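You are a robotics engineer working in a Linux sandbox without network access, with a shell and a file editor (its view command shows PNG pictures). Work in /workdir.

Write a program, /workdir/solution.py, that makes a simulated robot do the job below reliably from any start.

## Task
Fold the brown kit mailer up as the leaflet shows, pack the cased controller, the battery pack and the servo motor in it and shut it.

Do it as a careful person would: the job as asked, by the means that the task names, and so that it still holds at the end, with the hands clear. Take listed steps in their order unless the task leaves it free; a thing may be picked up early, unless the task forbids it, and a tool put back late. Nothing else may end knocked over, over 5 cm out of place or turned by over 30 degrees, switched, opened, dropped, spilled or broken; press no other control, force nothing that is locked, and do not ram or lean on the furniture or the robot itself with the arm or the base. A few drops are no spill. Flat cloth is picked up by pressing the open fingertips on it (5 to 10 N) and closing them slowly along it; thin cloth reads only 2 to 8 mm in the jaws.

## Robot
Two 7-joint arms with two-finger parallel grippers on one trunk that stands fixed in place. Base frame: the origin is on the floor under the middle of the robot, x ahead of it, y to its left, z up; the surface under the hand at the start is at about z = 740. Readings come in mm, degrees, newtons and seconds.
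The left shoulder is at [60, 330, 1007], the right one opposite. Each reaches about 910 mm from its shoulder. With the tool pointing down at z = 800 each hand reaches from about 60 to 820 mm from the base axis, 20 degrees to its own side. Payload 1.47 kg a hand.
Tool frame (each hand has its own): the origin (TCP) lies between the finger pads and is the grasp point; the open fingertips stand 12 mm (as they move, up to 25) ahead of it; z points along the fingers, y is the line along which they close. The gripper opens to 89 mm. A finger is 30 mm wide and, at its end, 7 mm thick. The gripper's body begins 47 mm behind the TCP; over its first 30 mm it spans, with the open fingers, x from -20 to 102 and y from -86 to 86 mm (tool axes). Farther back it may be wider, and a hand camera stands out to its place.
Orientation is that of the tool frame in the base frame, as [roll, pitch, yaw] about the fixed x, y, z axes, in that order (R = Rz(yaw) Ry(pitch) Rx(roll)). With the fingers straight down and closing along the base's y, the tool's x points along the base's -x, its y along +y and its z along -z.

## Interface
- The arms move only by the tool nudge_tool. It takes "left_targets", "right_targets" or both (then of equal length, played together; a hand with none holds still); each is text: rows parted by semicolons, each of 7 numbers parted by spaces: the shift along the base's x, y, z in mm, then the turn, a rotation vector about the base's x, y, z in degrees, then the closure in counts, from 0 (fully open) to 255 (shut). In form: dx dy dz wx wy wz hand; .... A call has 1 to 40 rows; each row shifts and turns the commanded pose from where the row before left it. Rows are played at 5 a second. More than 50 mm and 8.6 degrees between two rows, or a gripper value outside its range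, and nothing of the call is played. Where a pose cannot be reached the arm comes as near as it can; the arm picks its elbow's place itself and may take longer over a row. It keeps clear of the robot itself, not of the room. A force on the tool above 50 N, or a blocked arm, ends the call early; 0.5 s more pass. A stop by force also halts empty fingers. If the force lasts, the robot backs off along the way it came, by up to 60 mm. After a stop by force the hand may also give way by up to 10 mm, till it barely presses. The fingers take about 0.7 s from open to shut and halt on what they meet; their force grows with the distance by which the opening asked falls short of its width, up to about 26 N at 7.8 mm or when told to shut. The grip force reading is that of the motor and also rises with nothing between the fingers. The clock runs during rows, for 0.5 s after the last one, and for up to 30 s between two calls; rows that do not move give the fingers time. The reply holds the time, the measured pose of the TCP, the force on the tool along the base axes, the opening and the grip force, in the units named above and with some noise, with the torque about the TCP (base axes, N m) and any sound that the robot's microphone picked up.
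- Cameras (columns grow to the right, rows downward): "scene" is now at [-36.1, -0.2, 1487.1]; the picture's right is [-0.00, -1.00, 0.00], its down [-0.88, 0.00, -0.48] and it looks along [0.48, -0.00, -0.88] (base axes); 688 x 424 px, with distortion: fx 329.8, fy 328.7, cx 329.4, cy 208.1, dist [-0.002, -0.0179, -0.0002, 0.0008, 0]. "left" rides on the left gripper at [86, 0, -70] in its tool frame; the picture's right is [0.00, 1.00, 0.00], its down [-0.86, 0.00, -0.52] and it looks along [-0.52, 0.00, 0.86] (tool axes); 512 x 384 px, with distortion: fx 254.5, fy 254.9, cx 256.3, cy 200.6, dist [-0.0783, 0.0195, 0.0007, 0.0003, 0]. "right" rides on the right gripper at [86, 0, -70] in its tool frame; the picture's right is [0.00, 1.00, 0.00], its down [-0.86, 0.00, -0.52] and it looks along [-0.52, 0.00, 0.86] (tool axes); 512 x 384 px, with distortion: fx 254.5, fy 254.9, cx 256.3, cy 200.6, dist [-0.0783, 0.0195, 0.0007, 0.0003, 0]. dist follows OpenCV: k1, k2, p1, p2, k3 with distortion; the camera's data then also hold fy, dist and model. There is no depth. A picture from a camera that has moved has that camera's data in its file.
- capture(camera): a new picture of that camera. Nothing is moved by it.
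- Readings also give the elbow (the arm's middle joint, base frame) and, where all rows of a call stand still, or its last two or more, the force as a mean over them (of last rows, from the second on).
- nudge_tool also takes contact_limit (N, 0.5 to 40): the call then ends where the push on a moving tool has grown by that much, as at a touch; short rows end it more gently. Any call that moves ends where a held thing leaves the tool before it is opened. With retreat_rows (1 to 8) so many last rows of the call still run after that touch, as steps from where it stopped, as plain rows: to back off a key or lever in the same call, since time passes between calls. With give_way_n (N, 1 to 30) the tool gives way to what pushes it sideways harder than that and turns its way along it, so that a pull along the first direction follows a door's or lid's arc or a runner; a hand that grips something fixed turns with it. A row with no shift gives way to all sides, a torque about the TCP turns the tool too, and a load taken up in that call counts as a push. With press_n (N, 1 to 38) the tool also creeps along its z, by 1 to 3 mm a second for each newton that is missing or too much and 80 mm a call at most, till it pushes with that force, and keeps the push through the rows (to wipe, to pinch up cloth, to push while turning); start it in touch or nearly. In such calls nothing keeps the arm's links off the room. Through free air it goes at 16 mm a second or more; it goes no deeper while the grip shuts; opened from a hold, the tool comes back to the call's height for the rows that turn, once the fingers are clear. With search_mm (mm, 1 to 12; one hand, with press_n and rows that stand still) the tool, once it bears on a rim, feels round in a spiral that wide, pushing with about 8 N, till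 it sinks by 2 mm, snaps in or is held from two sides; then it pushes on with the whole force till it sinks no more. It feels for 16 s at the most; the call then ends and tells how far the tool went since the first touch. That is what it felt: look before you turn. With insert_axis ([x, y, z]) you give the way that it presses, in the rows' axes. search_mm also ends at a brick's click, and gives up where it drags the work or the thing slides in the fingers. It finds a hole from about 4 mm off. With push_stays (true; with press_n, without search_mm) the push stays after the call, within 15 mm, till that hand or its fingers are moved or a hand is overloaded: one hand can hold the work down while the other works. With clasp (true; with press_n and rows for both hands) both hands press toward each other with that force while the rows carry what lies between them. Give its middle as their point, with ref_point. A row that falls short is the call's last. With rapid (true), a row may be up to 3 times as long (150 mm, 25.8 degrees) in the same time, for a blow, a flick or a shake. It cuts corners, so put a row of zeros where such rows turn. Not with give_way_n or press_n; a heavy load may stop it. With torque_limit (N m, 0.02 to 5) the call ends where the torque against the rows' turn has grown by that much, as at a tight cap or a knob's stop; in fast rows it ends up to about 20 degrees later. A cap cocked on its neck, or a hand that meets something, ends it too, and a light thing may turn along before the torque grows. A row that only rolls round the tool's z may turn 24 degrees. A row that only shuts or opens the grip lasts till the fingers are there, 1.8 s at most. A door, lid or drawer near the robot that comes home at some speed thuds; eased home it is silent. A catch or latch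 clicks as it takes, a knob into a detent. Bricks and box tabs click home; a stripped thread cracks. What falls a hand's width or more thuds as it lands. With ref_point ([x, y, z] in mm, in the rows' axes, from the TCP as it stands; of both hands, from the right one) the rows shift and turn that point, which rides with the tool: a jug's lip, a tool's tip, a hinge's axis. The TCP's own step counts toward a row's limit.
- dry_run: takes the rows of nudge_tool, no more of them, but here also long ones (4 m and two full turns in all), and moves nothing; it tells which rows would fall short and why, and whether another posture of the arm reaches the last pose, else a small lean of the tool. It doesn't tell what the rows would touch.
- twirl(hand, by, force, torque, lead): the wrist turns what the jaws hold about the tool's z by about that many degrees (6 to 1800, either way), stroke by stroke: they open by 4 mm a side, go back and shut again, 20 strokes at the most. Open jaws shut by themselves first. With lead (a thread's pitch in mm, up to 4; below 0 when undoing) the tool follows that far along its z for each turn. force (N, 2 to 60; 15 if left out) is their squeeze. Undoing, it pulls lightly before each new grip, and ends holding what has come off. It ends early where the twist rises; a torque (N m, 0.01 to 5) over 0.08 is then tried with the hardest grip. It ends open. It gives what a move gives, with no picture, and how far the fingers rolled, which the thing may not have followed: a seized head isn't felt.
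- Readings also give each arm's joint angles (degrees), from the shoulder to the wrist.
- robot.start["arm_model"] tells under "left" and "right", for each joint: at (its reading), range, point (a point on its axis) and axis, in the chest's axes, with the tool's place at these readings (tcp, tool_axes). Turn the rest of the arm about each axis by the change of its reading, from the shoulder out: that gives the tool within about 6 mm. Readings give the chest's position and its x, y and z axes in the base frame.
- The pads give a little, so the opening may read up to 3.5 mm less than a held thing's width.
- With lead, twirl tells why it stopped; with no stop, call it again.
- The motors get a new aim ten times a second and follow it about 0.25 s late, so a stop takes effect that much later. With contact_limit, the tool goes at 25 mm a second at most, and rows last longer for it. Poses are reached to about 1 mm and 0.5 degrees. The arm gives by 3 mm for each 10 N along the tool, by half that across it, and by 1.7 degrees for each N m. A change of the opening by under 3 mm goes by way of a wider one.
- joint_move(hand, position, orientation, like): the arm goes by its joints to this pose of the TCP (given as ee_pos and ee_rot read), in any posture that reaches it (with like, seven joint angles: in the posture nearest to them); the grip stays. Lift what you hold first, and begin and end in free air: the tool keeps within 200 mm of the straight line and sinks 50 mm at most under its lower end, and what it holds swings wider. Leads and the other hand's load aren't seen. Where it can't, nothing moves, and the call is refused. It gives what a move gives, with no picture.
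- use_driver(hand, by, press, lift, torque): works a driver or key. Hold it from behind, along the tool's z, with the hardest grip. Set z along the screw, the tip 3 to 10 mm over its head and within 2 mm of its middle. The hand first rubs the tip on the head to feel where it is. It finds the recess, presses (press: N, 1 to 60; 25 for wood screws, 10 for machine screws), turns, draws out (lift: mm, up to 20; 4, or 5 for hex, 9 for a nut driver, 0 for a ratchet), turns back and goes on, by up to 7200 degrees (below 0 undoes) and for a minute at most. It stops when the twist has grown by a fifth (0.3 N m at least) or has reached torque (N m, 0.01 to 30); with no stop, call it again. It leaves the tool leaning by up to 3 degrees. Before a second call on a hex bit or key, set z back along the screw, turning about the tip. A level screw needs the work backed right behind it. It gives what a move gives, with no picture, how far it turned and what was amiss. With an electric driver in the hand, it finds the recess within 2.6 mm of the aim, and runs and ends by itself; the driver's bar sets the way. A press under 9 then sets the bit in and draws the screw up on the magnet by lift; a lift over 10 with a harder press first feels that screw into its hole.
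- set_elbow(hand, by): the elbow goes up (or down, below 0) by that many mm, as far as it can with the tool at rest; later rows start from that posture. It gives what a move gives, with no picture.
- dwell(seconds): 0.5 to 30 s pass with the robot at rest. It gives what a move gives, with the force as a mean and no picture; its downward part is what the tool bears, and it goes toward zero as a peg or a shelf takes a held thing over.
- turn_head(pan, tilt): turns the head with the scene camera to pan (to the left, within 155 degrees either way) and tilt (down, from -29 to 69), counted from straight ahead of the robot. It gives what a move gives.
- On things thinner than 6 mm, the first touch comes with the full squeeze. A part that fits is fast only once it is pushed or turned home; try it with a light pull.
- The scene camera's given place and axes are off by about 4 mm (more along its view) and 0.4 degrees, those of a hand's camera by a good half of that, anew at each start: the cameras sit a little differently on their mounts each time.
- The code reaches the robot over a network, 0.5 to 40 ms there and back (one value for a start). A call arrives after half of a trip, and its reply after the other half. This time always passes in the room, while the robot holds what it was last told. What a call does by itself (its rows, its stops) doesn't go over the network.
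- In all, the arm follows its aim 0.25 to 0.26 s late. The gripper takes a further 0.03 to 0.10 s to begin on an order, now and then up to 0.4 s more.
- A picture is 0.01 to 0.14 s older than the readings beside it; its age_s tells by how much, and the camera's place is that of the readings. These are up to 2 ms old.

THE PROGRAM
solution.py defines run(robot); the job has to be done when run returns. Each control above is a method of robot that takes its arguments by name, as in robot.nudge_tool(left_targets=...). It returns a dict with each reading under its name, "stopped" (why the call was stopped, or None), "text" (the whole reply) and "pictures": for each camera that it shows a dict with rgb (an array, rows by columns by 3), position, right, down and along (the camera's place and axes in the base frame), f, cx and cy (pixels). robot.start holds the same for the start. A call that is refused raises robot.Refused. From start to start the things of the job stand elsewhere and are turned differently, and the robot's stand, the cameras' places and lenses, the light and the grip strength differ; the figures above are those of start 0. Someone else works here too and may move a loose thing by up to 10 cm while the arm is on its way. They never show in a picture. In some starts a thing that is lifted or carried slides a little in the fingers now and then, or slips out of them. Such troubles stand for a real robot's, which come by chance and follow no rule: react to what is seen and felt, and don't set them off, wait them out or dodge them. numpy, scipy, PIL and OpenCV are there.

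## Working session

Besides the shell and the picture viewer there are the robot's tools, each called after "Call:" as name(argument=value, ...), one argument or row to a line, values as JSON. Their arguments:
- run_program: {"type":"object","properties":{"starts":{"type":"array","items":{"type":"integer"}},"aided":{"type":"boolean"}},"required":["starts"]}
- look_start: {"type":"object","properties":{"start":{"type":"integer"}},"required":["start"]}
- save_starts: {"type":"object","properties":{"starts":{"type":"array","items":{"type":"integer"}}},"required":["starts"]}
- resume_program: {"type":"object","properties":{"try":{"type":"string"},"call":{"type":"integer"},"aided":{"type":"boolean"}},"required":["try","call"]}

Start 0 reads:
t: 0.0
left_ee_pos: [377.2, 268.0, 1081.6]
left_ee_rot: [180.0, 0.0, -180.0]
left_ft_force: [-0.5, 0.2, -0.4]
left_ft_torque: [0.02, -0.03, 0.03]
left_gripper_width: 88.7
left_finger_force: 0.0
left_joint angles: [45.6, -34.1, -24.8, 125.6, -13.6, 86.1, -154.3]
left_elbow: [-11.0, 437.4, 1279.7]
right_ee_pos: [456.3, -77.4, 1049.9]
right_ee_rot: [-180.0, 0.0, 180.0]
right_ft_force: [0.2, -0.6, 1.1]
right_ft_torque: [0.01, -0.01, -0.02]
right_gripper_width: 89.0
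right_finger_force: 0.1
right_joint angles: [27.3, -1.9, 5.1, 105.5, 0.2, 76.4, -147.7]
right_elbow: [95.4, -305.7, 1304.4]
chest position: [-0.2, -0.1, 1007.0]
chest axes: [[1.0, 0.0004, 0.0], [-0.0004, 1.0, 0.0], [0.0, 0.0, 1.0]]
head pan, tilt: [-0.2, 61.2]
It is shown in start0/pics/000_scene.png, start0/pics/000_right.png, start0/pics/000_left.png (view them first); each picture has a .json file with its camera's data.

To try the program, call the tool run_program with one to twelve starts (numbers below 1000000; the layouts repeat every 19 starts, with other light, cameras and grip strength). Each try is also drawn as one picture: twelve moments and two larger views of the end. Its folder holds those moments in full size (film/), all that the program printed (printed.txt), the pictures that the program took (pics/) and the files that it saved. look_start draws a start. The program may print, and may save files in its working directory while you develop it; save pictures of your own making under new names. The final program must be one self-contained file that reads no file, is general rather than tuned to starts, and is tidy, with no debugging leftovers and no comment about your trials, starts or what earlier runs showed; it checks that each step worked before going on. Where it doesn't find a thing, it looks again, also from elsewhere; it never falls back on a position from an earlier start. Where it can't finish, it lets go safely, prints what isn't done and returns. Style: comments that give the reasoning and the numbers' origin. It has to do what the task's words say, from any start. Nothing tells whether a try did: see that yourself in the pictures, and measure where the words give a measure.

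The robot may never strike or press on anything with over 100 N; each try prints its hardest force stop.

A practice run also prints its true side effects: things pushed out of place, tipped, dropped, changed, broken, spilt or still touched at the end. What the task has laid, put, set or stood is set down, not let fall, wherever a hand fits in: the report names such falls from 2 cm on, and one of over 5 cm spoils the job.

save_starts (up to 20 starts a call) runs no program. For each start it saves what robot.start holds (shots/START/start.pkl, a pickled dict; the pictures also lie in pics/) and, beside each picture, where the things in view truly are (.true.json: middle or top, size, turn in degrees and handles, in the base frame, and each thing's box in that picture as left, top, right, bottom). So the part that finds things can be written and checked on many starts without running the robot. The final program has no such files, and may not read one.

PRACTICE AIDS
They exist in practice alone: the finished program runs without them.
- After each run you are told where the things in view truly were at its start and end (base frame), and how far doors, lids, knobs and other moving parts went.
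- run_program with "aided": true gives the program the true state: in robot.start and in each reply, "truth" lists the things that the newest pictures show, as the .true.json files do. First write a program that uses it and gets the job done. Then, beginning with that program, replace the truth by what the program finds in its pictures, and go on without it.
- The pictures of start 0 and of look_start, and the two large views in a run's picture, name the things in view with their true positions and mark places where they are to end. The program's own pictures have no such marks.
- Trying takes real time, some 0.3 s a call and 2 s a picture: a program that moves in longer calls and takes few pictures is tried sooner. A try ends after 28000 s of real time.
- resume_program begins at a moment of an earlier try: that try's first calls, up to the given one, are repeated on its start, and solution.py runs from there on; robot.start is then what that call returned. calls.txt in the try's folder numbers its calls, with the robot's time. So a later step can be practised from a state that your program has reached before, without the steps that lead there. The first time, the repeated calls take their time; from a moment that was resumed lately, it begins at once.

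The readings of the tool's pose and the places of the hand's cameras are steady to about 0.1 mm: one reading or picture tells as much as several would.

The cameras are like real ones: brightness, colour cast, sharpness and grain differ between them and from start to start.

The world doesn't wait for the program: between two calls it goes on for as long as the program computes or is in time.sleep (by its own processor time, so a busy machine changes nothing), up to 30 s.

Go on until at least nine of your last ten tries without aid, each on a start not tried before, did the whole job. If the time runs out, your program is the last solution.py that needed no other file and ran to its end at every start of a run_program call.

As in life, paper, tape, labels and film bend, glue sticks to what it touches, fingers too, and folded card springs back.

```bash
cd /workdir && ls -laR . | head -50 && cat start0/pics/*.json && nproc && free -g && python3 -c "import cv2, scipy, numpy; print(cv2.__version__, scipy.__version__, numpy.__version__)"
```

```text
.:
total 16
drwxr-xr-x  4 agent agent 4096 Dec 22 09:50 .
drwxr-xr-x 22 root  root  4096 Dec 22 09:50 ..
drwxr-xr-x  2 agent agent 4096 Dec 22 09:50 pics
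drwxr-xr-x  3 agent agent 4096 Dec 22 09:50 start0

./pics:
total 8
drwxr-xr-x 2 agent agent 4096 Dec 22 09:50 .
drwxr-xr-x 4 agent agent 4096 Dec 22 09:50 ..

./start0:
total 12
drwxr-xr-x 3 agent agent 4096 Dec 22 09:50 .
drwxr-xr-x 4 agent agent 4096 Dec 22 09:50 ..
drwxr-xr-x 2 agent agent 4096 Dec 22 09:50 pics

./start0/pics:
total 864
drwxr-xr-x 2 agent agent   4096 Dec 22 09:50 .
drwxr-xr-x 3 agent agent   4096 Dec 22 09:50 ..
-rw-r--r-- 1 agent agent    273 Jan  1  1970 000_left.json
-rw-r--r-- 1 agent agent 239961 Jan  1  1970 000_left.png
-rw-r--r-- 1 agent agent    270 Jan  1  1970 000_right.json
-rw-r--r-- 1 agent agent 254939 Jan  1  1970 000_right.png
-rw-r--r-- 1 agent agent    272 Jan  1  1970 000_scene.json
-rw-r--r-- 1 agent agent 362274 Jan  1  1970 000_scene.png
{"position": [291.9, 268.1, 1151.6], "right": [-0.0003, 1.0, -0.0008], "down": [0.8564, 0.0007, 0.5162], "along": [0.5162, -0.0005, -0.8564], "f": 254.5, "cx": 256.3, "cy": 200.6, "fy": 254.9, "dist": [-0.0783, 0.0195, 0.0007, 0.0003, 0], "model": "radial", "age_s": 0.029}{"position": [370.6, -77.2, 1121.7], "right": [-0.0007, 1.0, -0.001], "down": [0.8566, 0.0011, 0.516], "along": [0.516, -0.0004, -0.8566], "f": 254.5, "cx": 256.3, "cy": 200.6, "fy": 254.9, "dist": [-0.0783, 0.0195, 0.0007, 0.0003, 0], "model": "radial", "age_s": 0.027}{"position": [-36.1, -0.2, 1487.1], "right": [-0.0037, -1.0, 0.0], "down": [-0.8762, 0.0033, -0.4819], "along": [0.4819, -0.0018, -0.8762], "f": 329.8, "cx": 329.4, "cy": 208.1, "fy": 328.7, "dist": [-0.002, -0.0179, -0.0002, 0.0008, 0], "model": "radial", "age_s": 0.034}2
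               total        used        free      shared  buff/cache   available
Mem:               3           0           3           0           0           3
Swap:              0           0           0
4.12.0 1.16.1 2.3.5
```

View /workdir/start0/pics/000_scene.png

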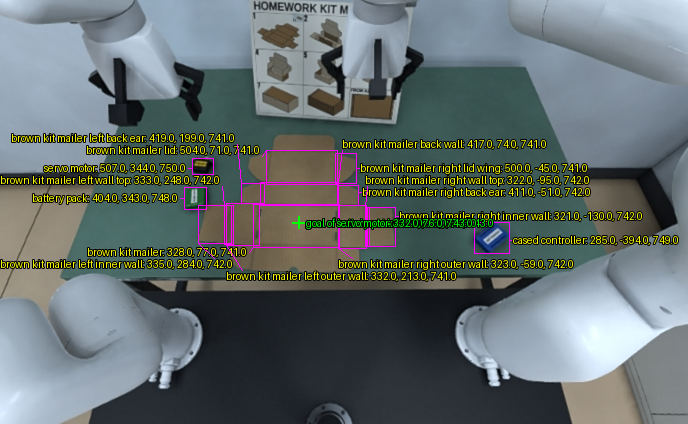

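View /workdir/start0/pics/000_right.png

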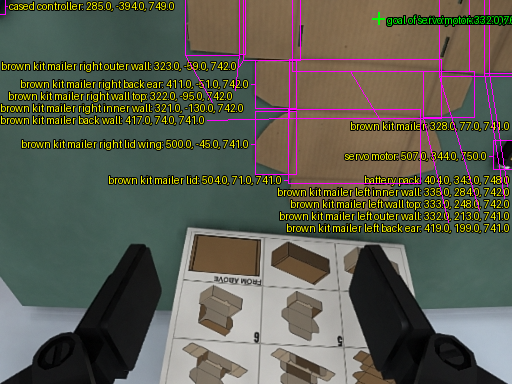

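View /workdir/start0/pics/000_left.png

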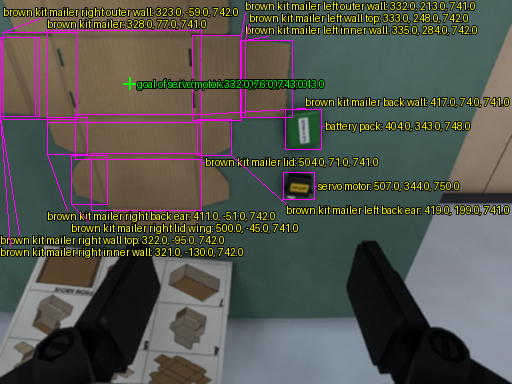

